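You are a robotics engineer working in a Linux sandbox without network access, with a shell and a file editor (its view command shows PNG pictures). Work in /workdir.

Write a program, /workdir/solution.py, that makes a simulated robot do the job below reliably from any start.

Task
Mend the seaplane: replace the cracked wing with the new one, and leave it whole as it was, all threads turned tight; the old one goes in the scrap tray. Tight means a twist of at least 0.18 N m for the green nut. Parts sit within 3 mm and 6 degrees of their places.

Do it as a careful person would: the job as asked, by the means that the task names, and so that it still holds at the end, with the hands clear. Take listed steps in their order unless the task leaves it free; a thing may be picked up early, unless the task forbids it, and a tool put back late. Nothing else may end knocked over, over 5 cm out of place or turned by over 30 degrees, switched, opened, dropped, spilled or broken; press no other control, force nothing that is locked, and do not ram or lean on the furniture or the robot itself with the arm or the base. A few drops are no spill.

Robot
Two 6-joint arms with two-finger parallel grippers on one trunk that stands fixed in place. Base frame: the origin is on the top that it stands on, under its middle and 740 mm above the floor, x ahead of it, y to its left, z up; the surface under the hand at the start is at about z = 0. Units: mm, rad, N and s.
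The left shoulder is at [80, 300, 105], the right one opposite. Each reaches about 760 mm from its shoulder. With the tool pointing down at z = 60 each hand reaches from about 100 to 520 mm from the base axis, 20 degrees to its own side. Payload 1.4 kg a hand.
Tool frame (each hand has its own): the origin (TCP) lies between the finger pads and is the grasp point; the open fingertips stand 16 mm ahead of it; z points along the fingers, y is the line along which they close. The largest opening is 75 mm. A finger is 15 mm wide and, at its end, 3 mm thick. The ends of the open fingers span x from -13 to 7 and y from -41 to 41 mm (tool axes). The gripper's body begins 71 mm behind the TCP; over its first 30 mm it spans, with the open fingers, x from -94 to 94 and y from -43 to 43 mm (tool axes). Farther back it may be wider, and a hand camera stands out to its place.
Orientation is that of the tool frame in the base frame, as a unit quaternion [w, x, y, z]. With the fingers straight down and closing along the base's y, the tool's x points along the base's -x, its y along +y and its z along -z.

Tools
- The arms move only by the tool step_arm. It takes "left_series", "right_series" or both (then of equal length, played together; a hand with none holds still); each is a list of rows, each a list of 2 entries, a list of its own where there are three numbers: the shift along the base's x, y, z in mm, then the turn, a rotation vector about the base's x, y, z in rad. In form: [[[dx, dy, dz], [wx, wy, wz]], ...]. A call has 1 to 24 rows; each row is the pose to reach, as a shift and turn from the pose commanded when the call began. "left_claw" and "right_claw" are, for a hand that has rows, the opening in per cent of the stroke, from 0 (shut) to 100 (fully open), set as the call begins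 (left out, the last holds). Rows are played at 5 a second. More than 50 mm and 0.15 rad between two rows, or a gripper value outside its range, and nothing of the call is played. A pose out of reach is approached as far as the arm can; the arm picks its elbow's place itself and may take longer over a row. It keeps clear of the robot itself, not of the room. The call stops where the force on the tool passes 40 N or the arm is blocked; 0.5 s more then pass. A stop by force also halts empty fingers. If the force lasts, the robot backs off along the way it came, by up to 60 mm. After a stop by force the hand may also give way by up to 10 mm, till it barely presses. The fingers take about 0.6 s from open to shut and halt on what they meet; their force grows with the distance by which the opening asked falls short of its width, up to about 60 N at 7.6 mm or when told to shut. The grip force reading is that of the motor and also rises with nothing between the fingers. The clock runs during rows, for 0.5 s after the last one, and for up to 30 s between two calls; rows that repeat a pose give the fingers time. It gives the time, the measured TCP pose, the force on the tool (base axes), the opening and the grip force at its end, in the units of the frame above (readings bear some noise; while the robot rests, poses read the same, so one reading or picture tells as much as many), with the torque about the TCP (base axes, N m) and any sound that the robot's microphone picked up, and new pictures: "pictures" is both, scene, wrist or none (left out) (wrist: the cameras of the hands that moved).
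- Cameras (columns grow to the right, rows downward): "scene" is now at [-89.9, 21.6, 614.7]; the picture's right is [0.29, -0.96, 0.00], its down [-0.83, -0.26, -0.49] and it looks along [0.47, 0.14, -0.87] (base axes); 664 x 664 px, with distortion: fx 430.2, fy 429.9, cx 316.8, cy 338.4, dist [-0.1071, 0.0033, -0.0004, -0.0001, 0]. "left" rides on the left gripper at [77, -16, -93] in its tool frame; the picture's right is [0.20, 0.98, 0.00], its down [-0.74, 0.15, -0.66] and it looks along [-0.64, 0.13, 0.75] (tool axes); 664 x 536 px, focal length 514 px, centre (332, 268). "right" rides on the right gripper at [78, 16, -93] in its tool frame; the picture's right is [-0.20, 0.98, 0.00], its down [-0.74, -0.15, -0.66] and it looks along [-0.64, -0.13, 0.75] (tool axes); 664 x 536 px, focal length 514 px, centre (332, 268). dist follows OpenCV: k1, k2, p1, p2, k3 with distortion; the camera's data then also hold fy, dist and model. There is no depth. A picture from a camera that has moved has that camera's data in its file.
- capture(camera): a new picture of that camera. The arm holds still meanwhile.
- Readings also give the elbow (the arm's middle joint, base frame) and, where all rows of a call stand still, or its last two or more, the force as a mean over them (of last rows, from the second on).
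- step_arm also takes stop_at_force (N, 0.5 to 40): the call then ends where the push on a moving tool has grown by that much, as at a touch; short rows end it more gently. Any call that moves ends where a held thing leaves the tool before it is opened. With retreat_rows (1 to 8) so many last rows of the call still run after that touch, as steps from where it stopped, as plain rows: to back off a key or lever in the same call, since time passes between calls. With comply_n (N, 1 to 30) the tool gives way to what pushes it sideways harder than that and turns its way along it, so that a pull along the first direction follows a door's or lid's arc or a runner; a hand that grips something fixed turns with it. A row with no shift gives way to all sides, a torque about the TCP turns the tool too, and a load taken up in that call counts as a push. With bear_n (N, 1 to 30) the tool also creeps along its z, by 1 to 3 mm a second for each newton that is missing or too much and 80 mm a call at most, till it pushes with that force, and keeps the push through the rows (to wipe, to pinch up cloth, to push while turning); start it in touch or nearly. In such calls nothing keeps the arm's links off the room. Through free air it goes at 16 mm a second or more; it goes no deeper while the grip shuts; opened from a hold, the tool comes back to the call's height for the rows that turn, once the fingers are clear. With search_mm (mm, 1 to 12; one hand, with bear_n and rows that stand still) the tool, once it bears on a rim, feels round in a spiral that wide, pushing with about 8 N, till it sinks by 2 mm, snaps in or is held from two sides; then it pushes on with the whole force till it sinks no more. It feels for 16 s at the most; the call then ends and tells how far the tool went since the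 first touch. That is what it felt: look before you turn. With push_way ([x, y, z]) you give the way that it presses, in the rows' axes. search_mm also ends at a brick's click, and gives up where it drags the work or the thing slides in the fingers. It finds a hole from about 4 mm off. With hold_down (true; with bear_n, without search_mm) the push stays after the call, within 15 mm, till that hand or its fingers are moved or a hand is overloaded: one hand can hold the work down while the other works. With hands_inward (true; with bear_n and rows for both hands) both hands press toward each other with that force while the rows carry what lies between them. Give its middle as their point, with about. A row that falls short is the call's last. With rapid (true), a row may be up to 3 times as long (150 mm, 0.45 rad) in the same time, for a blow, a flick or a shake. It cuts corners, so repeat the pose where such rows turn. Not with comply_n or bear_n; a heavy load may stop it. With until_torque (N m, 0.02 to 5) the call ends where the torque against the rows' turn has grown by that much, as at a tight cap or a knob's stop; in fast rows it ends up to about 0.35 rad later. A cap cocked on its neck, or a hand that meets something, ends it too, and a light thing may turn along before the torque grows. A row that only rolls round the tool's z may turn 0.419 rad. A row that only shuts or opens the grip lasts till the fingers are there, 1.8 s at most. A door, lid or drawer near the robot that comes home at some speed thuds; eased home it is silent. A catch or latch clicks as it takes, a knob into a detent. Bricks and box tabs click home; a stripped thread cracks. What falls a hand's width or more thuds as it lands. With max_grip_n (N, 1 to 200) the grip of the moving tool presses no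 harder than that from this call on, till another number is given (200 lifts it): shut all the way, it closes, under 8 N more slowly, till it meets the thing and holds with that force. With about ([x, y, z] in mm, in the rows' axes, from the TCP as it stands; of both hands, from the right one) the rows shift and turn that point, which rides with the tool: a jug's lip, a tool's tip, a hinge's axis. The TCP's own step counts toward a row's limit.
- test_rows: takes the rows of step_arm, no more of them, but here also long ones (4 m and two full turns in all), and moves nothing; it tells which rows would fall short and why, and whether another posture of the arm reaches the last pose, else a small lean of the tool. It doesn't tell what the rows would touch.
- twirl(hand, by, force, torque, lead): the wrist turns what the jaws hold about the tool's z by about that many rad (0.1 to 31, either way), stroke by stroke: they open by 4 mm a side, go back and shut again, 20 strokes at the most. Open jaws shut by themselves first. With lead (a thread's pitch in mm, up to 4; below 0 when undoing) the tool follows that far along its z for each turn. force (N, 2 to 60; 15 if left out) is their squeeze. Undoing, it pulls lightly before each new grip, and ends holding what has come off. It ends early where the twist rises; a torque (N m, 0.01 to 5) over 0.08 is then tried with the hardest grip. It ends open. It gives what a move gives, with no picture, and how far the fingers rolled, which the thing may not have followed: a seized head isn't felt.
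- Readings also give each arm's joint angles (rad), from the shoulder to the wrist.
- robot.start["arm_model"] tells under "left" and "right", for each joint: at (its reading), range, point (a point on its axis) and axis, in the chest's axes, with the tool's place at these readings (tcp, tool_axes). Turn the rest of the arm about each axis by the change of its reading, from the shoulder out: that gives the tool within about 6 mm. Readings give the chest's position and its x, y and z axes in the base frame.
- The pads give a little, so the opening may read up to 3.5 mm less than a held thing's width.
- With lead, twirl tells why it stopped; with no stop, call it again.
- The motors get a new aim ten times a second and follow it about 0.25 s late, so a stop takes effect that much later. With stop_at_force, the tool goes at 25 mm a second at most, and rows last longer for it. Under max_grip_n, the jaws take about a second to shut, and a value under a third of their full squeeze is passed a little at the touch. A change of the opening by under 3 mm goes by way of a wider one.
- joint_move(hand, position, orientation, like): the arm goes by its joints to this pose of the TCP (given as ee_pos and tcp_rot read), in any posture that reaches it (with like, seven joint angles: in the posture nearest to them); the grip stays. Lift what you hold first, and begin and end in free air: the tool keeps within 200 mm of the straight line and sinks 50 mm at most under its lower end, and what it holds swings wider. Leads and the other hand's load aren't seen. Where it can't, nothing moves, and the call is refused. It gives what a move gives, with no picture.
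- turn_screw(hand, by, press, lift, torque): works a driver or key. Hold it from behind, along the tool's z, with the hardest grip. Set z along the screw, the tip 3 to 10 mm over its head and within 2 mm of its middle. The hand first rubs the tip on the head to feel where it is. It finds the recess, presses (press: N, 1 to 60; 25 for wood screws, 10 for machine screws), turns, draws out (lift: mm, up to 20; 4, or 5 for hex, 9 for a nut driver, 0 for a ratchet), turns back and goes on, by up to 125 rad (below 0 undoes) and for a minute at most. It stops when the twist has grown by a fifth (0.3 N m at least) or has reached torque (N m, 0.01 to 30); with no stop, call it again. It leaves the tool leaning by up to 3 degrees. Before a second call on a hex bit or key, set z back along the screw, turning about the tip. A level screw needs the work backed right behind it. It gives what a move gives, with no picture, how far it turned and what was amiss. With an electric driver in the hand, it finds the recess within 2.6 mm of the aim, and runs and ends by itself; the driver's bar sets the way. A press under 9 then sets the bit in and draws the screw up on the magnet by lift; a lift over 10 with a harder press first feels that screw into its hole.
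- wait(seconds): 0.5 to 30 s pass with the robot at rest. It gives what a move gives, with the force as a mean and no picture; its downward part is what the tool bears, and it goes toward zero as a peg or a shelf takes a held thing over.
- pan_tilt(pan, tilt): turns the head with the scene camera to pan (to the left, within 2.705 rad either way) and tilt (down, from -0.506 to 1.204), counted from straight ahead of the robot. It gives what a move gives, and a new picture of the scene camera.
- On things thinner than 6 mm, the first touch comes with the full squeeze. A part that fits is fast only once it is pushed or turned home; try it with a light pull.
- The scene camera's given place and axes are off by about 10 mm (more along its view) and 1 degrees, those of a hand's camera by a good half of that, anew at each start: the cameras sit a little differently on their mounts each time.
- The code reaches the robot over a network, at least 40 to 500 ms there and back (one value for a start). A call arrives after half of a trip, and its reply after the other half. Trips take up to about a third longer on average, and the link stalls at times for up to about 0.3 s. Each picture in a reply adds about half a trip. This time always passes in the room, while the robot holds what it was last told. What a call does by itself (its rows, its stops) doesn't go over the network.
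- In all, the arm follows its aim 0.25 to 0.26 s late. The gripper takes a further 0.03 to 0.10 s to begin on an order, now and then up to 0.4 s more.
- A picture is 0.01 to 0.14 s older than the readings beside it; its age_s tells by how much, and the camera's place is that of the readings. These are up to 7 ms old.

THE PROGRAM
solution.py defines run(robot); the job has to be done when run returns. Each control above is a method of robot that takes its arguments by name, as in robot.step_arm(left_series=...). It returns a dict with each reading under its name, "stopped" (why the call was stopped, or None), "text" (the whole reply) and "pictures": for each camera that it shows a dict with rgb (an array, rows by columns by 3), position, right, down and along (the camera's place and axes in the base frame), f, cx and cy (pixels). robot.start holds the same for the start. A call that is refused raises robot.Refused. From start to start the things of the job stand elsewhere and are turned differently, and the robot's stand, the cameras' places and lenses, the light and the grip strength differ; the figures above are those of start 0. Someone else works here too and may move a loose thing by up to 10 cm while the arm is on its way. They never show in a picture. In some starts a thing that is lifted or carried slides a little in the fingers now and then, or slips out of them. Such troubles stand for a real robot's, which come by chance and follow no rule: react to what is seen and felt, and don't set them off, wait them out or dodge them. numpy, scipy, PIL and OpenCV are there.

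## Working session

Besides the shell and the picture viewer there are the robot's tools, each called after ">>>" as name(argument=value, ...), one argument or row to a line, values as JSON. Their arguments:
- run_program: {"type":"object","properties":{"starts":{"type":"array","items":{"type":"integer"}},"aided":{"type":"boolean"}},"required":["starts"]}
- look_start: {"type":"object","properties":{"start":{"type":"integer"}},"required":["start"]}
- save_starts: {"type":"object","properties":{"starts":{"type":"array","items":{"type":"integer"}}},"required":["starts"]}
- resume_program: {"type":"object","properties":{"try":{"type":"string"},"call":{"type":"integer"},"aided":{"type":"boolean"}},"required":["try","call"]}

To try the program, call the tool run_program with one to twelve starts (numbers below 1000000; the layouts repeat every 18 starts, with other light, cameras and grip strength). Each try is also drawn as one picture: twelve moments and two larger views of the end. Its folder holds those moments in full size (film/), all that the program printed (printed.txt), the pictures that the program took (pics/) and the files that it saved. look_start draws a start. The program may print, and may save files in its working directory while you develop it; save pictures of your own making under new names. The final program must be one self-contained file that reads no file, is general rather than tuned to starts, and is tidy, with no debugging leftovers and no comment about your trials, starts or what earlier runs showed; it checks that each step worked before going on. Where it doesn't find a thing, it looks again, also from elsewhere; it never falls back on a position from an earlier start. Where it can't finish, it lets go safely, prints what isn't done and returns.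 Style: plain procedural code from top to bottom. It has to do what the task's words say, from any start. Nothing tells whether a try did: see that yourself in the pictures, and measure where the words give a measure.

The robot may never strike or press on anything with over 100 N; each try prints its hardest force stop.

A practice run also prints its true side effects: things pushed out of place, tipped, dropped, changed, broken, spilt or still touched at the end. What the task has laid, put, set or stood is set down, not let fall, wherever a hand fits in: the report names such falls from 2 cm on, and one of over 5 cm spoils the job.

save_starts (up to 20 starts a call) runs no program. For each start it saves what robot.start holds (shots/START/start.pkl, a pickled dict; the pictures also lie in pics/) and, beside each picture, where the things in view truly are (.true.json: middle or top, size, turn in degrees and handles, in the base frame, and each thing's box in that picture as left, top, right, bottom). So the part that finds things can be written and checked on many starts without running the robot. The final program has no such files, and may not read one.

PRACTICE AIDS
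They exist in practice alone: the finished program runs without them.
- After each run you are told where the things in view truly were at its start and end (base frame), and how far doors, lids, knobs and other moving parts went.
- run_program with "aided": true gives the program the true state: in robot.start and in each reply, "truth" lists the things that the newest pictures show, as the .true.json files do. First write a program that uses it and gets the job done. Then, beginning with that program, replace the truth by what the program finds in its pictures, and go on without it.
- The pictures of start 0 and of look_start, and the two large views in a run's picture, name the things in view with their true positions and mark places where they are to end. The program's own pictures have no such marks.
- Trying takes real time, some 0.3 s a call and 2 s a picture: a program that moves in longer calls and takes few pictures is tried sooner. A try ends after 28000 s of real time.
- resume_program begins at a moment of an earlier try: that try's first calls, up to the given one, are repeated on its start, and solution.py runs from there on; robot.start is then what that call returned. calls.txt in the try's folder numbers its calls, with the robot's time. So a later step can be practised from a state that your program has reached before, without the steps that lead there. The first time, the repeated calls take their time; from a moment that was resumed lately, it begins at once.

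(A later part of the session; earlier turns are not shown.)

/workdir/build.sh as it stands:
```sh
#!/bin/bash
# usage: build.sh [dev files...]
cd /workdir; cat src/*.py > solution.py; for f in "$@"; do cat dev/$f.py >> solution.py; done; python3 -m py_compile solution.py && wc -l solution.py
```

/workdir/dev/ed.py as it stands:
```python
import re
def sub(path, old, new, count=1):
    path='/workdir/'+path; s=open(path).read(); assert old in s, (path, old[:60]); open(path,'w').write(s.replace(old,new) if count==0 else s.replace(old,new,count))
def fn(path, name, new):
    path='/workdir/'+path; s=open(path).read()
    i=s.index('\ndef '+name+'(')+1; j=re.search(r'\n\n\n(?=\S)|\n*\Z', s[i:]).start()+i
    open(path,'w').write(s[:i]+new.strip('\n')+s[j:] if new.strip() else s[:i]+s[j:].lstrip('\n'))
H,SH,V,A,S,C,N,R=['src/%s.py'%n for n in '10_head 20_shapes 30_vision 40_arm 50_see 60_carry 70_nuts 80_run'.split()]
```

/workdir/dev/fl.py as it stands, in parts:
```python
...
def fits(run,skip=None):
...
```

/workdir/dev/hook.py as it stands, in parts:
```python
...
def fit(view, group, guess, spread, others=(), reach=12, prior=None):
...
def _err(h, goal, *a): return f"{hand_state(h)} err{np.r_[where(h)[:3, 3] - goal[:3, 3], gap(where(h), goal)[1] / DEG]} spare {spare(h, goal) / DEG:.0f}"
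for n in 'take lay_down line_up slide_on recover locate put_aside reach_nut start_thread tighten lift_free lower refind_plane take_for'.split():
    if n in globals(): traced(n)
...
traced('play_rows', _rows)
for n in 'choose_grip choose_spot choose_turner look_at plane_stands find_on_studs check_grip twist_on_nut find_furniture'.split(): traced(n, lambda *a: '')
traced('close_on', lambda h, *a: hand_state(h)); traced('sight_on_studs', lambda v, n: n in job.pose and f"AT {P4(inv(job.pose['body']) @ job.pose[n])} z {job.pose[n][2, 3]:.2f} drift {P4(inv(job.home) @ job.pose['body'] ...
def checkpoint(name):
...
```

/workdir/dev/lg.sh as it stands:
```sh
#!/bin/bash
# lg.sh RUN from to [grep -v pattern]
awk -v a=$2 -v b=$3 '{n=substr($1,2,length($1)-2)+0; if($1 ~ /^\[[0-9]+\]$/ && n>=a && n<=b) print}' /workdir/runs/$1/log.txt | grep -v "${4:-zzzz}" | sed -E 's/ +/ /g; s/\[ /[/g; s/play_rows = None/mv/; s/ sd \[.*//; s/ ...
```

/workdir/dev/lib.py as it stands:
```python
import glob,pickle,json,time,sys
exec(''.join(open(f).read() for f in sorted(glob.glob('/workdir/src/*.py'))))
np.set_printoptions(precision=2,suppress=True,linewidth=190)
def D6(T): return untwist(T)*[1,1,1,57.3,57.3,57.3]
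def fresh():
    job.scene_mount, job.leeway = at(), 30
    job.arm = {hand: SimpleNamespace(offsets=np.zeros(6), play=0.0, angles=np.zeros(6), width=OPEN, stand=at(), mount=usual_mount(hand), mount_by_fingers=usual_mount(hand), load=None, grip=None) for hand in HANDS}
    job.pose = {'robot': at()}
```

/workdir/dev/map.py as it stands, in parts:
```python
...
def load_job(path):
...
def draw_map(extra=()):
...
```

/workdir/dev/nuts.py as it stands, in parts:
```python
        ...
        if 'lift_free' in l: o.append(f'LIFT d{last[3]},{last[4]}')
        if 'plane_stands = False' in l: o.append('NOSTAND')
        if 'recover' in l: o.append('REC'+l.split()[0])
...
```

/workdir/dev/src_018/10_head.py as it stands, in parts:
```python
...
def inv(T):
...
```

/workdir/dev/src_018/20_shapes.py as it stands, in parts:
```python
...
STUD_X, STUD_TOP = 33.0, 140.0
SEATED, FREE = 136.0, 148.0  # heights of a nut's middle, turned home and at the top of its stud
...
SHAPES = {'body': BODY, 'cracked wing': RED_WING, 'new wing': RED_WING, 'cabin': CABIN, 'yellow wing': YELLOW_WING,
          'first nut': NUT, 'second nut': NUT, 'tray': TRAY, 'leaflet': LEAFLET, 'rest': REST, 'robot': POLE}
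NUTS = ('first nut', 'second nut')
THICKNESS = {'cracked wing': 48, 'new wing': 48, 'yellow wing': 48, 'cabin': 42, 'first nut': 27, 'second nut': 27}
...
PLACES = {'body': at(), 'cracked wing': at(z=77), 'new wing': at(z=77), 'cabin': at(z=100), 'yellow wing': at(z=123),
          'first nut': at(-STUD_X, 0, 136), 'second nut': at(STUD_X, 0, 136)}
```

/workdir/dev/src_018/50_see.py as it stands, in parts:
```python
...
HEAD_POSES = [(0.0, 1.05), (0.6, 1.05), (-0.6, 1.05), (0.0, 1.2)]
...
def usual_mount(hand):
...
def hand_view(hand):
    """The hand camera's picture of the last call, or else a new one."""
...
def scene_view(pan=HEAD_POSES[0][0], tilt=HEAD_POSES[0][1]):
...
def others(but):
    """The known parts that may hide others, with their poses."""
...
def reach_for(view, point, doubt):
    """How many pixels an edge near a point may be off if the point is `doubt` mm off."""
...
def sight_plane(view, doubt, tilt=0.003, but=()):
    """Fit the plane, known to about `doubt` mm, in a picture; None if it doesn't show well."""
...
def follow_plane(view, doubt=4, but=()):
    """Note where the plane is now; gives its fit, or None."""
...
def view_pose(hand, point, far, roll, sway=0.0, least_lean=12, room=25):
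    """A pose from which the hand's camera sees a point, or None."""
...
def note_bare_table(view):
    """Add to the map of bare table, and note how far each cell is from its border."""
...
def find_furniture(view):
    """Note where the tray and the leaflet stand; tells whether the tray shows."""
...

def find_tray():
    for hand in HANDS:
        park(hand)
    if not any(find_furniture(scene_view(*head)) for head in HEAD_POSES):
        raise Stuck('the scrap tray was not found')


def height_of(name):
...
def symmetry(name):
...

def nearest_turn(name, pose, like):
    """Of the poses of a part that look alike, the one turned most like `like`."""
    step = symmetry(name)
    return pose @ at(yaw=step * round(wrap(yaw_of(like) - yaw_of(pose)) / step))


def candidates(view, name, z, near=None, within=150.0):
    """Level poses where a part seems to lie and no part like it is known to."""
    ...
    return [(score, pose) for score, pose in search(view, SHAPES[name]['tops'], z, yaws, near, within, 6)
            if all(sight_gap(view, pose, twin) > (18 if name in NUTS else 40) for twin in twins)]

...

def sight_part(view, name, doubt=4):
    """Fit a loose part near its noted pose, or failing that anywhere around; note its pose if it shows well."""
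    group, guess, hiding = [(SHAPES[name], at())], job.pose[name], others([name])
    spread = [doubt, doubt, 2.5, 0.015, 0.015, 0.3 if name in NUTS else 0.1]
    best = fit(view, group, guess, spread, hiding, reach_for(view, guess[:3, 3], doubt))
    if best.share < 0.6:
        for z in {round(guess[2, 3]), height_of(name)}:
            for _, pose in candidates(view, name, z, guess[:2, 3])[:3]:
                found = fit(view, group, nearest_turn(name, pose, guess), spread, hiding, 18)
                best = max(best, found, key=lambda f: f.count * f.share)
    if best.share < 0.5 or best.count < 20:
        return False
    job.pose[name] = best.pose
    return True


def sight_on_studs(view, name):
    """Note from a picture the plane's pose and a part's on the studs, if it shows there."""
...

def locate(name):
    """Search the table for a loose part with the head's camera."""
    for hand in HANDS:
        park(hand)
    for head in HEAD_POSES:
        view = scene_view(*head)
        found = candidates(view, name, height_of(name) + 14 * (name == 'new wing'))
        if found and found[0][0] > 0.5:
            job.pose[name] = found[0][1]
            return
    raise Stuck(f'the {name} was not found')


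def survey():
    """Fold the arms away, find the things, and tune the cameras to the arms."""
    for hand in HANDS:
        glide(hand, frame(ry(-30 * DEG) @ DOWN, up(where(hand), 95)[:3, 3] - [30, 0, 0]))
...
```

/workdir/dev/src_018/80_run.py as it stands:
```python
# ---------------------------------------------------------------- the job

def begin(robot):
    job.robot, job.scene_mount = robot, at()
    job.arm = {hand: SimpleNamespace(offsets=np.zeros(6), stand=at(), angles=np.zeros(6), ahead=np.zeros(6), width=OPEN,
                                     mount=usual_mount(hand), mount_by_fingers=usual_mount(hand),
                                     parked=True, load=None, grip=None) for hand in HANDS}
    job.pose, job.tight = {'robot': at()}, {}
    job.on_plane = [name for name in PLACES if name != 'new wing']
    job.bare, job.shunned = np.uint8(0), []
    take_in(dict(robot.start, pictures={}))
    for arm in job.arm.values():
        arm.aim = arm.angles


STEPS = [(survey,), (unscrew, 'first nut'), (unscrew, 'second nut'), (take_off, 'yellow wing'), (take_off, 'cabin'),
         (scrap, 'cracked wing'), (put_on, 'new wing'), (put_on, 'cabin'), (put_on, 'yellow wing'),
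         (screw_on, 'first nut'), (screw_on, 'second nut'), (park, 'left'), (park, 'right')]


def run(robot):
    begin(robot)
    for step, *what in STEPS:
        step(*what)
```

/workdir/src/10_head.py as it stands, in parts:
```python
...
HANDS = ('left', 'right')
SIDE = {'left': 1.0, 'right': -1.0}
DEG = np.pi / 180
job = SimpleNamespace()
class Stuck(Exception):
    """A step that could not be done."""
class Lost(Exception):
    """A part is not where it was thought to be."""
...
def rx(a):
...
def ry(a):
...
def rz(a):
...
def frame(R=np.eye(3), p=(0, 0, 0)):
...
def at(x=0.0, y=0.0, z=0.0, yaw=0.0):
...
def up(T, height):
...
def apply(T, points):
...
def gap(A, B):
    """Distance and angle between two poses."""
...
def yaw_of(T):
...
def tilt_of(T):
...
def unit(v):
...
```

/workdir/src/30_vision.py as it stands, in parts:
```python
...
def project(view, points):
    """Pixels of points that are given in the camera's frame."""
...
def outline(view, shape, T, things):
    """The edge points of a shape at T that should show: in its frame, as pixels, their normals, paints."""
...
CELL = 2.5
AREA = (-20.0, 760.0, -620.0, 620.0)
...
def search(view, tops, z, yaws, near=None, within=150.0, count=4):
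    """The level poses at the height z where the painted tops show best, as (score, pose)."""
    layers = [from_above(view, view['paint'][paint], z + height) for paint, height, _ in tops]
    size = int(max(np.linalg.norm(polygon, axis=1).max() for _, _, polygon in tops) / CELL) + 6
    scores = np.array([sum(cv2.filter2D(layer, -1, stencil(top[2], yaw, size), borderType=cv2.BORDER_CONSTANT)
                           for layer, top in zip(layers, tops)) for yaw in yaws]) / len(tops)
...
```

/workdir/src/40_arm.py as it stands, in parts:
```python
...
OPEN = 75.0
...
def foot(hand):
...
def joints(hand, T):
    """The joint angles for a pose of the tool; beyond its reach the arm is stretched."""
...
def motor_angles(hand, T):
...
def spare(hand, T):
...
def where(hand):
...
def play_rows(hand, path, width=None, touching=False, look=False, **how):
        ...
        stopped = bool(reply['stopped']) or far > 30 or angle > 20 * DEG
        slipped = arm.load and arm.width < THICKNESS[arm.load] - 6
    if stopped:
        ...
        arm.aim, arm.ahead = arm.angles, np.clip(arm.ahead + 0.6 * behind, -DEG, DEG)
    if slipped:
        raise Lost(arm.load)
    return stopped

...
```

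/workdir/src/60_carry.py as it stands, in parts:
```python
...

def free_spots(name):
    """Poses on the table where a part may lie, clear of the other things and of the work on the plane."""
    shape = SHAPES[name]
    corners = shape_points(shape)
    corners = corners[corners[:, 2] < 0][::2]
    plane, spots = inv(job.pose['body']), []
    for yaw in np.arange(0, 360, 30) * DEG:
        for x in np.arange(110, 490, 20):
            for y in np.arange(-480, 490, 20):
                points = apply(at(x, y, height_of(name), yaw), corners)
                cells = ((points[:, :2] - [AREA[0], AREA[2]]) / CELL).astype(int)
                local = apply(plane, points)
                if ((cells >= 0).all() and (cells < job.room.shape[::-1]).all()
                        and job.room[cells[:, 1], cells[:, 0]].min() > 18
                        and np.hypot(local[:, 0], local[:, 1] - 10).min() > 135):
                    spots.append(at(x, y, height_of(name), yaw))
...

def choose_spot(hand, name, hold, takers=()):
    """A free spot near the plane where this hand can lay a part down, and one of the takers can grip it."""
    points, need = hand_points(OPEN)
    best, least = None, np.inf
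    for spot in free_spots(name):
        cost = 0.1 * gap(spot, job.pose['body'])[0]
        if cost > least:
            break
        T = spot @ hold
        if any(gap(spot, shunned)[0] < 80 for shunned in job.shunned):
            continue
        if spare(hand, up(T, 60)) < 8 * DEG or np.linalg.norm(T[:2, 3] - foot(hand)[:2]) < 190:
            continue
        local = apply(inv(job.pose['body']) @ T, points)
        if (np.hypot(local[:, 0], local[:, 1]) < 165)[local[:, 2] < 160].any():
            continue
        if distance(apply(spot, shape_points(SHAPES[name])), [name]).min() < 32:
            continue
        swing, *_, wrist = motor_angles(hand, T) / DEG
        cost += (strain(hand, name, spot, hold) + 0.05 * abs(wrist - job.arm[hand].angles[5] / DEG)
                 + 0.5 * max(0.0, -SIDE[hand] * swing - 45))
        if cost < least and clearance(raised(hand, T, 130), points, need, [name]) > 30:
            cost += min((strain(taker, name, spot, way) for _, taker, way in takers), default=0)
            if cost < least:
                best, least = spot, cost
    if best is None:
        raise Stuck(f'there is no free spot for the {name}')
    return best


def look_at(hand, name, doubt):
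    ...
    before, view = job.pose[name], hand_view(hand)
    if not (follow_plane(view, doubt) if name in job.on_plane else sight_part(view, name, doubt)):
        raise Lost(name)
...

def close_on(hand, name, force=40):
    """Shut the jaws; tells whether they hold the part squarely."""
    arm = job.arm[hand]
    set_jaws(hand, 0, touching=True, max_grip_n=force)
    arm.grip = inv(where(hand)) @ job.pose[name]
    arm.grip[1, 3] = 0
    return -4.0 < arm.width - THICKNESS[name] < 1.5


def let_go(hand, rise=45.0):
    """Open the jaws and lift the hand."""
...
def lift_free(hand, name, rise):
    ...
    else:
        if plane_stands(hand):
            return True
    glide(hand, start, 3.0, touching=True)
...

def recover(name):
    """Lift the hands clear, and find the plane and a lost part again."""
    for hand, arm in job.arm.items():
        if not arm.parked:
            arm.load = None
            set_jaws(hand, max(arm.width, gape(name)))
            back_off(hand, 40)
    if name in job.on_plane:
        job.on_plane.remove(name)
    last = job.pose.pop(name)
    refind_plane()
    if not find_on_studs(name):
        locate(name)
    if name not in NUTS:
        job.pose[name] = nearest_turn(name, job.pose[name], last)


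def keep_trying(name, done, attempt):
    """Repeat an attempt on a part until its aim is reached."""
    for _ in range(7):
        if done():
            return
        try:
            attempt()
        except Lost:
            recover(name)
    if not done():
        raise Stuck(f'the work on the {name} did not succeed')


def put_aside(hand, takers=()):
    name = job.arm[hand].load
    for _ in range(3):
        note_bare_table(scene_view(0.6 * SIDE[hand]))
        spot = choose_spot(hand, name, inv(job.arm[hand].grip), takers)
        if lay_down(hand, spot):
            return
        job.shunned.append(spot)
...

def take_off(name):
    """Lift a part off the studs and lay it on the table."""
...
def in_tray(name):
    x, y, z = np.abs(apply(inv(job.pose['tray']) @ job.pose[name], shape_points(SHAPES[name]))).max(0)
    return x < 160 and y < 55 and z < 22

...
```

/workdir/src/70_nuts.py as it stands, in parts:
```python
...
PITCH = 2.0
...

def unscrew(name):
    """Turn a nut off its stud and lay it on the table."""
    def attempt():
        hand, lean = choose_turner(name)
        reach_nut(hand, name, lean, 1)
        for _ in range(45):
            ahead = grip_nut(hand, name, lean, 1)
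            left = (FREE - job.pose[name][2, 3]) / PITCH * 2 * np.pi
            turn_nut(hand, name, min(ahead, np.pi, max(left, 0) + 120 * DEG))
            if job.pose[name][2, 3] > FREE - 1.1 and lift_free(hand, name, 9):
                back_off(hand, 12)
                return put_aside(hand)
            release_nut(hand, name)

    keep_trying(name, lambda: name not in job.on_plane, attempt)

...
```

View /workdir/runs/019_start12/film.png

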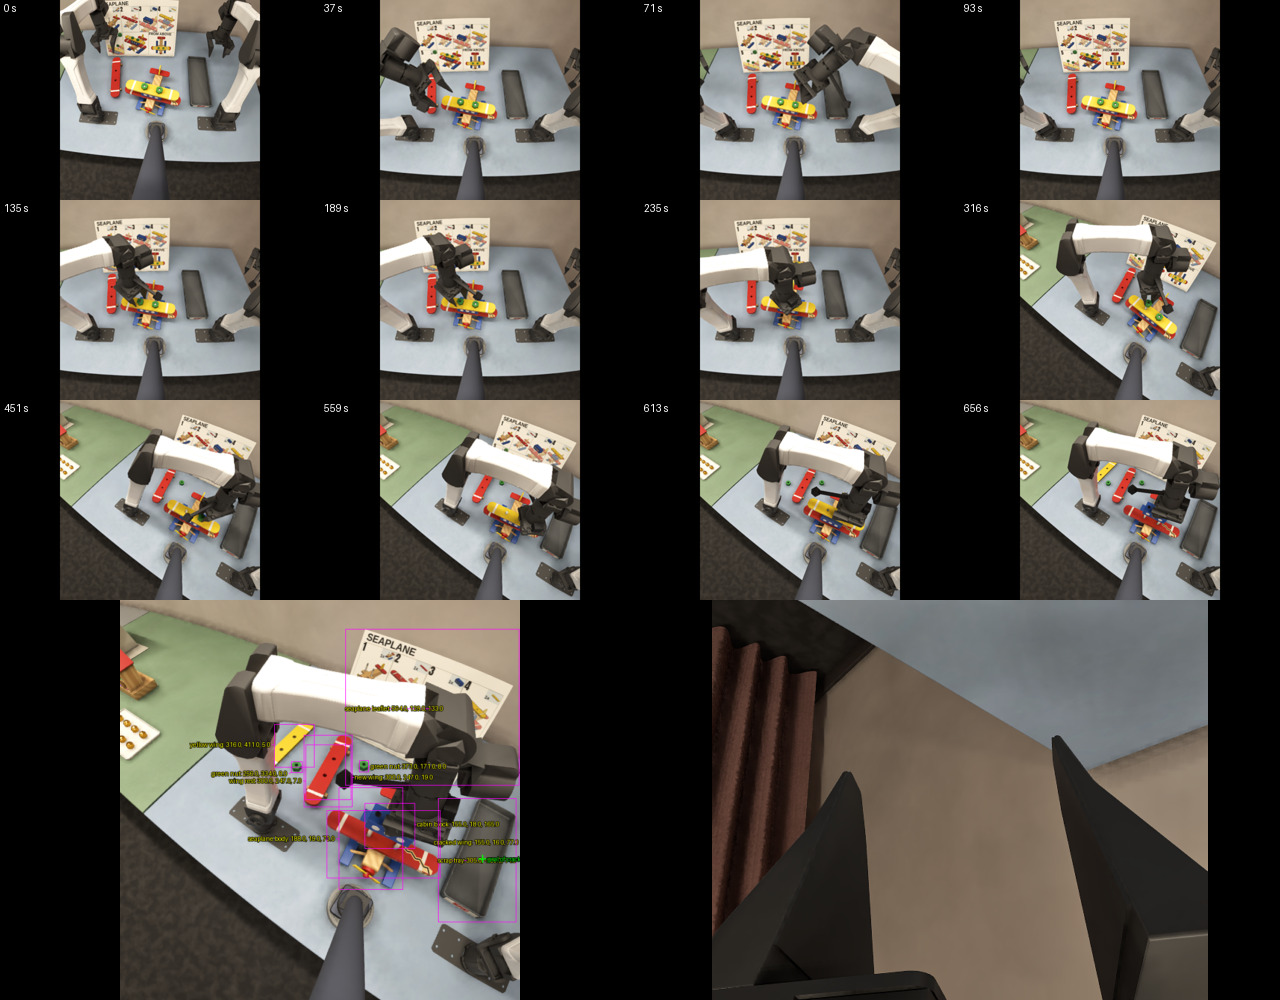

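```bash
cd /workdir && cat > /tmp/c.py <<'E'
exec(open('/workdir/dev/map.py').read())
ims=[]
for r in ('019_start12/jobX.pkl','019_start0/jobX.pkl','019_start15/jobX.pkl','019_start16/jobX.pkl'):
    load_job(r);ims.append(draw_map())
cv2.imwrite('/tmp/m.png',cv2.resize(np.vstack([np.hstack(ims[:2]),np.hstack(ims[2:])]),None,fx=1.3,fy=1.3))
E
python3 /tmp/c.py
```

```text
(no output)
```

View /tmp/m.png

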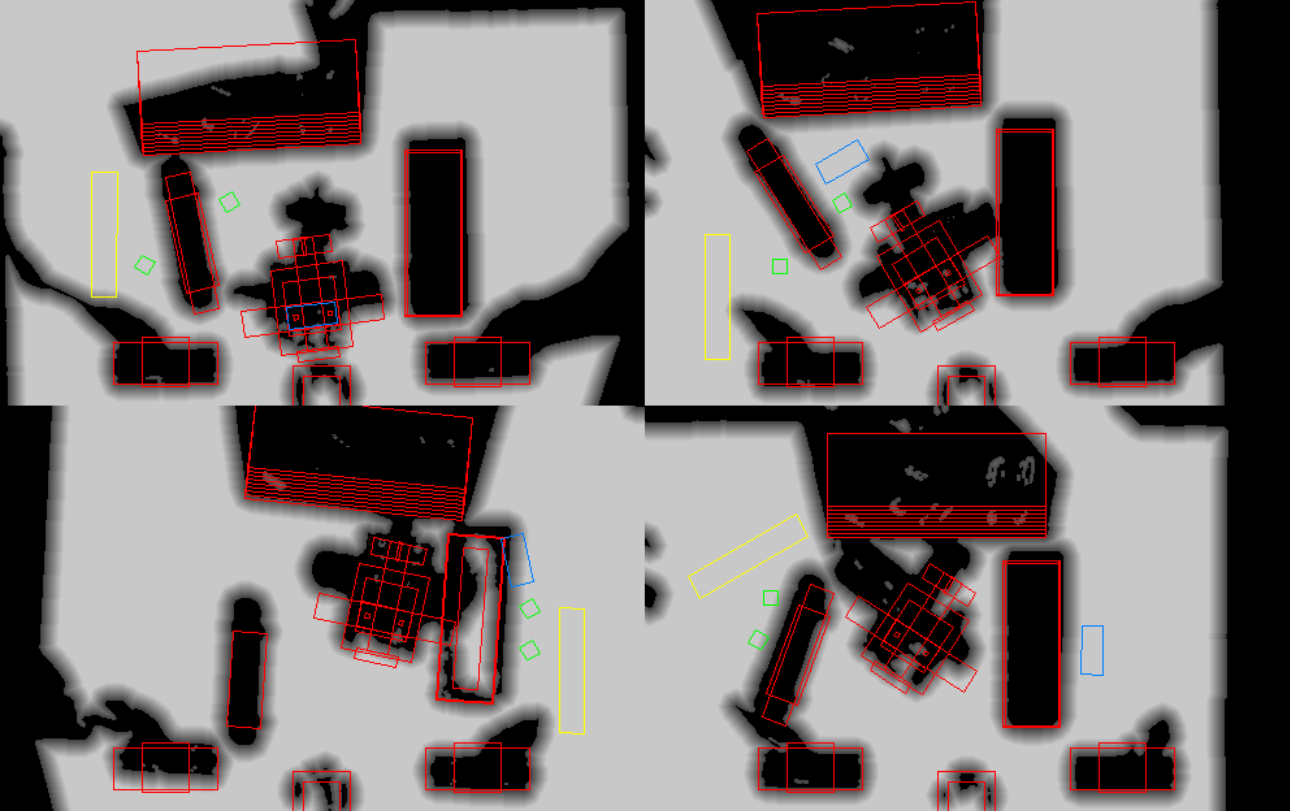

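```bash
cd /workdir && cat > /tmp/e.py <<'E'
exec(open('/workdir/dev/ed.py').read())
fn(V,'stencil','''
def stencil(outline, yaw, eye):
    """An outline as a filter: +1 in all on its inside, less on a band round it.

    Points that have a height are first cast onto the level from the eye.
    """
    polygon = outline[:, :2] @ rz(yaw)[:2, :2].T
    if outline.shape[1] == 3:
        polygon = eye[:2] + (polygon - eye[:2]) * np.clip(eye[2] / np.maximum(eye[2] - outline[:, 2:], 1), 0.5, 2)
        polygon = polygon[ConvexHull(polygon).vertices]
    size = int(np.abs(polygon).max() / CELL) + 6
    inside = np.zeros((2 * size + 1, 2 * size + 1), np.uint8)
    cv2.fillPoly(inside, [np.round((polygon / CELL + size) * 16).astype(np.int32)], 1, shift=4)
    band = cv2.dilate(inside, np.ones((9, 9), np.uint8)) - cv2.dilate(inside, np.ones((5, 5), np.uint8))
    return (inside / inside.sum() - 0.7 * band / band.sum()).astype(np.float32)
''')
sub(V,"""    size = int(max(np.linalg.norm(polygon, axis=1).max() for _, _, polygon in tops) / CELL) + 6
    scores = np.array([sum(cv2.filter2D(layer, -1, stencil(top[2], yaw, size), borderType=cv2.BORDER_CONSTANT)""",
"""    eye = None if near is None else view['pose'][:3, 3] - [near[0], near[1], z]
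    scores = np.array([sum(cv2.filter2D(layer, -1, stencil(top[2], yaw, eye), borderType=cv2.BORDER_CONSTANT)""")
sub(A,"slipped = arm.load and arm.width < THICKNESS[arm.load] - 6","slipped = arm.load and arm.width < arm.span - 6")
fn(S,'sight_gap','')
fn(S,'candidates','''
def resting_poses(name):
    """The ways in which a part may lie on a level, the upright one first."""
    if name in NUTS:
        return [at(z=8), frame(ry(90 * DEG), (0, 0, 13.5))]
    if name == 'cabin':
        return [at(z=18), frame(rx(90 * DEG), (0, 0, 21)), frame(ry(90 * DEG), (0, 0, 47))]
    slopes = np.radians([0, 10, -10, 22, -22, 36, -36])
    return [frame(ry(a), (0, 0, 5 + 115 * abs(np.sin(a)))) for a in slopes] + [frame(rx(90 * DEG), (0, 0, 24))]


def unexplained(view, name):
    """A view with this part's paint alone, wiped out where other known things have it."""
    paint = SHAPES[name]['tops'][0][0]
    image = view['paint'][paint].copy()
    known = [apply(pose, piece['rows'][:, :3]) for shape, pose in others([name])
             for piece in shape['solids'] if piece['paint'] == paint]
    known += [apply(job.pose[thing], shape_points(SHAPES[thing]))
              for thing in ('leaflet', 'tray')[:1 + (name == 'new wing')] if thing in job.pose]
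    for points in known:
        seen = apply(inv(view['pose']), points)
        if (seen[:, 2] > 20).sum() > 2:
            hull = cv2.convexHull(project(view, seen[seen[:, 2] > 20]).astype(np.int32))
            cv2.fillConvexPoly(image, hull, 0)
            cv2.polylines(image, [hull], True, 0, 5)
    return dict(view, paint={paint: image})


def may_lie(name, pose):
    """Whether a part at this pose is within reach, rests on something, and is not inside another thing."""
    points = apply(pose, SHAPES[name]['points'])
    return (min(np.linalg.norm(pose[:3, 3] - foot(hand)) for hand in HANDS) < 660
            and distance(pose[None, :3, 3], [name])[0] > 1
            and -7 < points[:, 2].min() and (points[:, 2].min() < 22 or distance(points, [name]).min() < 10))


def candidates(view, name, point=None):
    """Poses where a part seems to lie, the likeliest first; round a given point also tipped ones."""
    view, shape, eye, found = unexplained(view, name), SHAPES[name], view['pose'][:3, 3], []
    stack = max([72] + [PLACES[part][2, 3] + height_of(part) for part in job.on_plane if part not in NUTS + ('body',)])
    yaws = np.arange(0, 180, 15 if name in NUTS else 6) * DEG
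    for floor, lie in product((0, 14, stack, STUD_TOP), resting_poses(name)[:1 if point is None else None]):
        z, tops, near = floor + lie[2, 3], shape['tops'], None
        if point is not None:
            tops = [(tops[0][0], 0, shape['points'][::3] @ lie[:3, :3].T)]
            near = eye + (point - eye) * (z - eye[2]) / (point[2] - eye[2])
            if z > eye[2] - 60 or (floor > 14 and np.linalg.norm(near[:2] - job.pose['body'][:2, 3]) > 220):
                continue
        found += [(score, pose @ frame(lie[:3, :3])) for score, pose in search(view, tops, z, yaws, near, 160, 3)]
    return [pose for score, pose in sorted(found, key=lambda f: -f[0]) if score > 0.3 and may_lie(name, pose)]


def fit_loose(view, name, guess, doubt, reach, firm=True):
    """Fit a part that lies about at the guess; if `firm`, its height and tilt are well known."""
    upward, (height, tilt) = np.abs(guess[2, :3]), (2.5, 0.02) if firm else (15, 0.25)
    spread = np.r_[doubt + (height - doubt) * upward, tilt + ((0.3 if name in NUTS else 0.12) - tilt) * upward]
    return fit(view, [(SHAPES[name], at())], guess, spread, others([name]), reach)
''')
fn(S,'sight_part','''
def sight_part(view, name, doubt=4):
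    """Fit a loose part near its noted pose, or failing that anyhow around; note its pose if it shows well."""
    noted = job.pose[name]
    best = fit_loose(view, name, noted, doubt, reach_for(view, noted[:3, 3], doubt))
    if best.share < 0.65 or doubt > 20:
        worth = best.count * best.share * 1.1
        for guess, firm in product([noted] + candidates(view, name, noted[:3, 3])[:14], (True, False)):
            found = fit_loose(view, name, guess, 10, 22, firm)
            if found.count * found.share * (1 + 0.1 * firm) > worth and may_lie(name, found.pose):
                best, worth = found, found.count * found.share * (1 + 0.1 * firm)
    if best.share < 0.5 or best.count < 20:
        return False
    job.pose[name] = nearest_turn(name, best.pose, noted)
    return True
''')
fn(S,'nearest_turn','''
def nearest_turn(name, pose, like):
    """Of the poses of a part that look alike, the one turned most like `like`."""
    return min((pose @ at(yaw=yaw) for yaw in np.arange(0, 6.28, symmetry(name))), key=lambda T: gap(T, like)[1])
''')
fn(S,'find_on_studs','''
def look_round(point, far, sight):
    """Look at a point from a few sides with the nearer hand's camera, until `sight` succeeds on a picture."""
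    hand = min(HANDS, key=lambda hand: np.linalg.norm(point - foot(hand)))
    for roll in (0, 70, -70):
        goal = view_pose(hand, point, far, roll, room=35)
        if goal is not None:
            travel(hand, goal, OPEN, look=True)
            if sight(hand_view(hand)):
                return True
    return False


def find_on_studs(name):
    point = (job.pose['body'] @ PLACES[name])[:3, 3]
    return look_round(point, 175 - point[2], lambda view: sight_on_studs(view, name))
''')
fn(S,'refind_plane','''
def refind_plane(doubtful):
    """Find the plane again with the head's camera; the doubtful part may be on it or not."""
    park_both()
    for head in HEAD_POSES:
        view = scene_view(*head)
        if follow_plane(view, 10) or follow_plane(view, 10, [doubtful]):
            return find_furniture(view)
    raise Stuck('the seaplane was not found again')
''')
fn(S,'locate','''
def locate(name):
    """Search for a loose part with the head's camera, and take a close look at what seems to be it."""
    tried = []
    for head in HEAD_POSES:
        park_both()
        for pose in candidates(scene_view(*head), name)[:6]:
            if len(tried) < 5 and all(gap(pose, other)[0] > 50 for other in tried):
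                tried.append(pose)
                job.pose[name] = pose
                far = 190 if 'wing' in name else 110
                if look_round(pose[:3, 3], max(far - pose[2, 3] / 2, 70), lambda view: sight_part(view, name, 25)):
                    return
                del job.pose[name]
    raise Stuck(f'the {name} was not found')
''')
sub(S,"""def find_tray():
    for hand in HANDS:
        park(hand)
""","""def find_tray():
    park_both()
""")
open('/workdir/'+A,'a').write('''
def park_both():
    for hand in HANDS:
        park(hand)

''')
fn(C,'grips','''
def fallen(name):
    return tilt_of(job.pose[name]) > 55 * DEG


def lying_frame(name):
    """For a part that has fallen over: a frame in it with z upward and y along its holes, and its half height."""
    upward, shape = unit(job.pose[name][2, :3] * [1, 1, 0]), SHAPES[name]
    return frame(np.c_[np.cross([0, 0, 1], upward), [0, 0, 1], upward]), (shape['points'] @ upward + shape['bevel']).max()


def grips(name):
    """The ways to hold a part, as (cost, hand, tool pose in the part's frame), the best first."""
    offsets = [0] if name in NUTS else [0, -12, 12] if name == 'cabin' else [0, -18, 18, -55, 55, -85, 85]
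    base, tips, yaws = at(), tip_height(name), np.arange(0, 6.28, symmetry(name)) + 90 * DEG * (name in NUTS)
    if fallen(name):
        base, half = lying_frame(name)
        tips, yaws = half - 11, (0, np.pi)
    ways = [(abs(lean) + 0.6 * abs(x), hand, base @ at(x, 0, 0, yaw) @ tip_pose(lean * DEG, tips))
            for x, lean, yaw, hand in product(offsets, range(-36, 37, 6), yaws, HANDS)]
    return sorted(ways, key=lambda way: way[0])
''')
fn(C,'free_spots','''
def free_spots(name):
    """Poses on bare table where a part may lie, clear of the work on the plane; the nearest first."""
    corners = shape_points(SHAPES[name])
    corners = corners[corners[:, 2] < 0][::2]
    grid = np.array(list(product(np.arange(110, 560, 20), np.arange(-540, 550, 20), [height_of(name)])))
    spots = []
    for yaw in np.arange(0, 360, 30) * DEG:
        points = grid[:, None] + corners @ rz(yaw).T
        x, y = np.clip((points[..., :2] - [AREA[0], AREA[2]]) / CELL, 0, np.array(job.room.shape[::-1]) - 1).T.astype(int)
        local = apply(inv(job.pose['body']), points)
        free = (job.room[y, x].min(0) > 18) & (np.hypot(local[..., 0], local[..., 1]).min(1) > 135)
        spots += [at(*place, yaw) for place in grid[free]]
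    return sorted(spots, key=lambda spot: np.linalg.norm(spot[:2, 3] - job.pose['body'][:2, 3]))
''')
fn(C,'choose_spot','''
def choose_spot(hand, name, hold, takers=()):
    """A free spot near the plane where this hand can lay a part down, and one of the takers can grip it."""
    points, need = hand_points(OPEN)
    best, least = None, np.inf
    for spot in free_spots(name):
        cost, T = 0.1 * np.linalg.norm(spot[:2, 3] - job.pose['body'][:2, 3]), spot @ hold
        if cost > least:
            break
        if spare(hand, up(T, 60)) < 8 * DEG or np.linalg.norm(T[:2, 3] - foot(hand)[:2]) < 190:
            continue
        local = apply(inv(job.pose['body']) @ T, points)
        room = distance(apply(spot, shape_points(SHAPES[name])), [name]).min()
        if room < 18 or (np.hypot(local[:, 0], local[:, 1]) < 160)[local[:, 2] < 160].any():
            continue
        swing, *_, wrist = motor_angles(hand, T) / DEG
        cost += (2 * max(0.0, 36 - room) + 0.05 * abs(wrist - job.arm[hand].angles[5] / DEG)
                 + 0.5 * max(0.0, -SIDE[hand] * swing - 45) + 0.5 * max(0.0, abs(spot[1, 3]) - 470)
                 + 60 * sum(gap(spot, shunned)[0] < 80 for shunned in job.shunned))
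        if cost < least:
            cost += strain(hand, name, spot, hold) + 2 * max(0.0, 30 - clearance(up(T, 130), points, need, [name]))
        if cost < least:
            cost += min((strain(taker, name, spot, way) for _, taker, way in takers), default=0)
        if cost < least:
            best, least = spot, cost
    if best is None:
        raise Stuck(f'there is no free spot for the {name}')
    return best
''')
fn(C,'close_on','''
def close_on(hand, name, force=40):
    """Shut the jaws; tells whether they hold the part squarely."""
    arm = job.arm[hand]
    set_jaws(hand, 0, touching=True, max_grip_n=force)
    arm.grip = inv(where(hand)) @ job.pose[name]
    arm.grip[1, 3] = 0
    arm.span = 2 * height_of(name) if fallen(name) else THICKNESS[name]
    return -4.0 < arm.width - arm.span < 1.5
''')
fn(C,'let_go','''
def let_go(hand, rise):
    """Open the jaws and lift the hand; a finger that lies under the part is drawn out first."""
    arm = job.arm[hand]
    name, arm.load = arm.load, None
    if abs(where(hand)[2, 1]) > 0.5:
        set_jaws(hand, arm.width + 7)
        glide(hand, where(hand) @ at(z=-30), 4.0)
    else:
        set_jaws(hand, gape(name))
    back_off(hand, rise)
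''')
fn(C,'plane_stands','''
def plane_hangs(hand):
    """Whether a new picture shows the plane drawn up from the table."""
    plane = sight_plane(hand_view(hand), 5, 0.03)
    return plane is not None and (tilt_of(plane.pose) > 1.5 * DEG or plane.pose[2, 3] > 3)
''')
sub(C,"        if plane_stands(hand):\n","        if name not in NUTS or not plane_hangs(hand):\n")
fn(C,'lay_down','''
def lay_down(hand, spot, posture=at()):
    """Set the held part down in this posture at a level spot and let go; tells whether it lies there."""
    arm, goal = job.arm[hand], spot @ posture
    name = arm.load
    travel(hand, up(goal, 45) @ inv(arm.grip), look=True)
    check_grip(hand, hand_view(hand))
    if not lower(hand, goal, (30, 18, 6, -2)) and (where(hand) @ arm.grip)[2, 3] > goal[2, 3] + 5:
        back_off(hand, 45)
        return False
    job.pose[name] = spot
    let_go(hand, 35)
    look_at(hand, name, 4)
    return True
''')
fn(C,'recover','''
def recover(name):
    """Lift the hands clear, and find the plane and a lost part again."""
    for hand, arm in job.arm.items():
        if not arm.parked:
            arm.load = None
            set_jaws(hand, max(arm.width, gape(name)))
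            back_off(hand, 40)
    last = job.pose.pop(name) if name in job.pose and name not in job.on_plane else job.pose.get(name)
    near_studs = last is None or np.linalg.norm(last[:2, 3] - job.pose['body'][:2, 3]) < 70
    refind_plane(name)
    if name in job.on_plane:
        job.on_plane.remove(name)
        del job.pose[name]
    if not (near_studs and find_on_studs(name)):
        locate(name)
        if last is not None:
            job.pose[name] = nearest_turn(name, job.pose[name], last)
''')
fn(C,'keep_trying','''
def keep_trying(name, done, attempt):
    """Repeat an attempt on a part until its aim is reached; a part that is lost or has fallen over is seen to."""
    lost = name not in job.pose
    for _ in range(9):
        if lost:
            recover(name)
        if done():
            return
        try:
            lost = False
            if fallen(name):
                put_aside(take_for(name, list, grips(name)))
            else:
                attempt()
        except Lost:
            lost = True
    if lost or not done():
        raise Stuck(f'the work on the {name} did not succeed')
''')
fn(C,'put_aside','''
def tipping_posture(name):
    """The pose, relative to lying flat, in which a fallen part is set on an edge so that it tips upright."""
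    (lie, half), roll, height = lying_frame(name), 55 * DEG, height_of(name)
    yaw = -yaw_of(frame(rx(90 * DEG)) @ inv(lie))
    return at(z=half * np.cos(roll) + height * np.sin(roll) - height, yaw=yaw) @ frame(rx(roll)) @ inv(lie)


def put_aside(hand, takers=()):
    """Lay the held part flat on a free spot of the table."""
    arm = job.arm[hand]
    name = arm.load
    posture = tipping_posture(name) if abs(arm.grip[1, 2]) > 0.7 else at()
    for _ in range(3):
        note_bare_table(scene_view(0.6 * SIDE[hand]))
        spot = choose_spot(hand, name, posture @ inv(arm.grip), takers)
        if lay_down(hand, spot, posture):
            return
        job.shunned.append(spot)
    raise Stuck(f'the {name} could not be laid down')
''')
fn(C,'take_off','''
def lies_free(name):
    """Whether a part lies flat on the table, clear of the plane and of the tray."""
    pose = job.pose[name]
    return (name not in job.on_plane and tilt_of(pose) < 8 * DEG and pose[2, 3] < height_of(name) + 7
            and np.linalg.norm(pose[:2, 3] - job.pose['body'][:2, 3]) > 135 and not in_tray(name))


def take_off(name):
    """Take a part off the plane and lay it on the table."""
    def attempt():
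        if name in NUTS and name in job.on_plane:
            put_aside(unscrew(name))
        else:
            put_aside(take_for(name, list, grips(name)))

    keep_trying(name, lambda: lies_free(name), attempt)
''')
sub(C,"return x < 160 and y < 55 and z < 22","return x < 160 and y < 55 and z < 12 + 2 * height_of(name)")
fn(N,'unscrew','''
def unscrew(name):
    """Turn a nut off its stud; gives the hand that then holds it."""
    hand, lean = choose_turner(name)
    reach_nut(hand, name, lean, 1)
    for _ in range(45):
        ahead = grip_nut(hand, name, lean, 1)
        left = (FREE - job.pose[name][2, 3]) / PITCH * 2 * np.pi
        turn_nut(hand, name, min(ahead, np.pi, max(left, 0) + 120 * DEG))
        if job.pose[name][2, 3] > FREE - 1.1 and lift_free(hand, name, 9):
            back_off(hand, 12)
            return hand
        release_nut(hand, name)
    raise Stuck(f'the {name} does not come off')
''')
sub(N,"""        for _ in range(45):
            if job.pose[name][2, 3] < SEATED + 1.0:
                tighten(hand, name, lean)
                break
""","""        for strokes in range(45):
            if job.pose[name][2, 3] < SEATED + 1.0:
                tighten(hand, name, lean)
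                break
            if strokes > 2 and job.pose[name][2, 3] > FREE - 1.0:
                put_aside(unscrew(name))
                return
""")
open('/workdir/'+R,'w').write('''# ---------------------------------------------------------------- the job

def begin(robot):
    job.robot, job.scene_mount = robot, at()
    job.arm = {hand: SimpleNamespace(offsets=np.zeros(6), stand=at(), angles=np.zeros(6), ahead=np.zeros(6), width=OPEN,
                                     mount=usual_mount(hand), mount_by_fingers=usual_mount(hand),
                                     parked=True, load=None, grip=None, span=None) for hand in HANDS}
    job.pose, job.tight = {'robot': at()}, {}
    job.on_plane = [name for name in PLACES if name != 'new wing']
    job.bare, job.shunned = np.uint8(0), []
    take_in(dict(robot.start, pictures={}))
    for arm in job.arm.values():
        arm.aim = arm.angles


def take_apart(name):
    """Take a part off. One that falls where no hand gets at it is left until the wings are out of the way."""
    try:
        take_off(name)
    except Stuck:
        if name in job.on_plane or any(arm.load for arm in job.arm.values()):
            raise


def gather():
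    for name in NUTS + ('yellow wing', 'cabin'):
        take_off(name)


STEPS = [(survey,), (take_apart, 'first nut'), (take_apart, 'second nut'), (take_apart, 'yellow wing'),
         (take_apart, 'cabin'), (scrap, 'cracked wing'), (gather,), (put_on, 'new wing'), (put_on, 'cabin'),
         (put_on, 'yellow wing'), (screw_on, 'first nut'), (screw_on, 'second nut'), (park_both,)]


def run(robot):
    begin(robot)
    for step, *what in STEPS:
        step(*what)

''')
sub('dev/hook.py','plane_stands','plane_hangs')
sub('dev/hook.py',"reach_nut start_thread","reach_nut unscrew start_thread")
sub('dev/hook.py',"look_at plane_hangs","look_at sight_part plane_hangs")
sub('dev/nuts.py',"'plane_stands = False' in l: o.append('NOSTAND')","'plane_hangs = True' in l: o.append('HANGS')")
sub('dev/lg.sh',"play_rows = None","play_rows = False")
E
python3 /tmp/e.py && tail -c 600 src/40_arm.py && cat > /tmp/c.py <<'E'
exec(open('/workdir/dev/map.py').read())
exec(open('/workdir/dev/fl.py').read().split('\n',1)[1]); exec('def load'+open('/workdir/dev/addrun.py').read().split('def load')[1].split("if __name__")[0])
load_job('019_start12/jobX.pkl');t=time.time()
print(choose_spot('left','cabin',inv(job.arm['left'].grip))[:3,3],time.time()-t)
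load_job('019_start15/jobX.pkl')
for f,v in fits('/workdir/runs/019_start15',lambda f:f['n'] not in (159,166)):
    t=time.time()
    if v['cam']=='scene': print([p[:3,3] for p in candidates(v,'cabin')])
    else: print(sight_part(v,'cabin',25),job.pose['cabin'],fallen('cabin'))
    print(time.time()-t)
hand,hold=choose_grip('cabin',[],grips('cabin'));print(hand,job.pose['cabin']@hold)
P=tipping_posture('cabin');s=choose_spot(hand,'cabin',P@hold);print(s,s@P@hold,np.degrees(joints(hand,s@P@hold)),time.time()-t)
E
python3 /tmp/c.py
```

```text
       break
        if worst > most:
            best, most = path, worst
        if most == 0:
            break
    if best is None:
        raise Stuck(f'the {hand} hand has no free way')
    return play_rows(hand, best + best[-1:] * look, width, look=look)


def park(hand):
    """Fold the arm away to its own side."""
    if not job.arm[hand].parked:
        for arm in job.arm.values():
            arm.parked = True
        travel(hand, true_pose(hand, PARKED * [SIDE[hand], 1, 1, 1, 1, 1]))
        job.arm[hand].parked = True



def park_both():
    for hand in HANDS:
        park(hand)

[410.  80.  18.] 0.7330224514007568
[array([ 462.5, -375. ,   18. ]), array([ 450., -365.,   32.]), array([ 487.5, -370. ,   18. ]), array([ 475., -360.,   32.]), array([ 447.5, -395. ,   18. ]), array([ 435., -385.,   32.])]
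1.2278838157653809
True [[  -0.98    0.01    0.18  479.89]
 [  -0.18   -0.     -0.98 -387.14]
 [  -0.01   -1.      0.01   21.87]
 [   0.      0.      0.      1.  ]] True
2.522550582885742
right [[  -0.98   -0.18    0.1   478.22]
 [  -0.18    0.98    0.01 -387.29]
 [  -0.1    -0.01   -0.99   48.85]
 [   0.      0.      0.      1.  ]]
[[  -0.87    0.5     0.    490.  ]
 [  -0.5    -0.87    0.   -440.  ]
 [   0.      0.      1.     18.  ]
 [   0.      0.      0.      1.  ]] [[  -0.82   -0.28    0.49  477.63]
 [  -0.57    0.5    -0.66 -421.6 ]
 [  -0.06   -0.82   -0.57   42.56]
 [   0.      0.      0.      1.  ]] [  1.93  22.94  27.59 -90.06 -42.31  46.6 ] 3.368607997894287
```

```bash
cd /workdir && cat > /tmp/e.py <<'E'
exec(open('/workdir/dev/ed.py').read())
sub(A,"    if slipped:\n        raise Lost(arm.load)","    if slipped:\n        job.pose[arm.load] = where(hand) @ arm.grip\n        raise Lost(arm.load)")
sub(A,"job.arm[hand].parked = True\n\n\n\ndef park_both","job.arm[hand].parked = True\n\n\ndef park_both")
open('/workdir/'+A,'a').write('\n')
E
python3 /tmp/e.py; tail -c 100 src/40_arm.py | od -c | tail -3; ./build.sh hook
```

```text
0000120                               p   a   r   k   (   h   a   n   d
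0000140   )  \n  \n  \n
0000144
1915 solution.py
```

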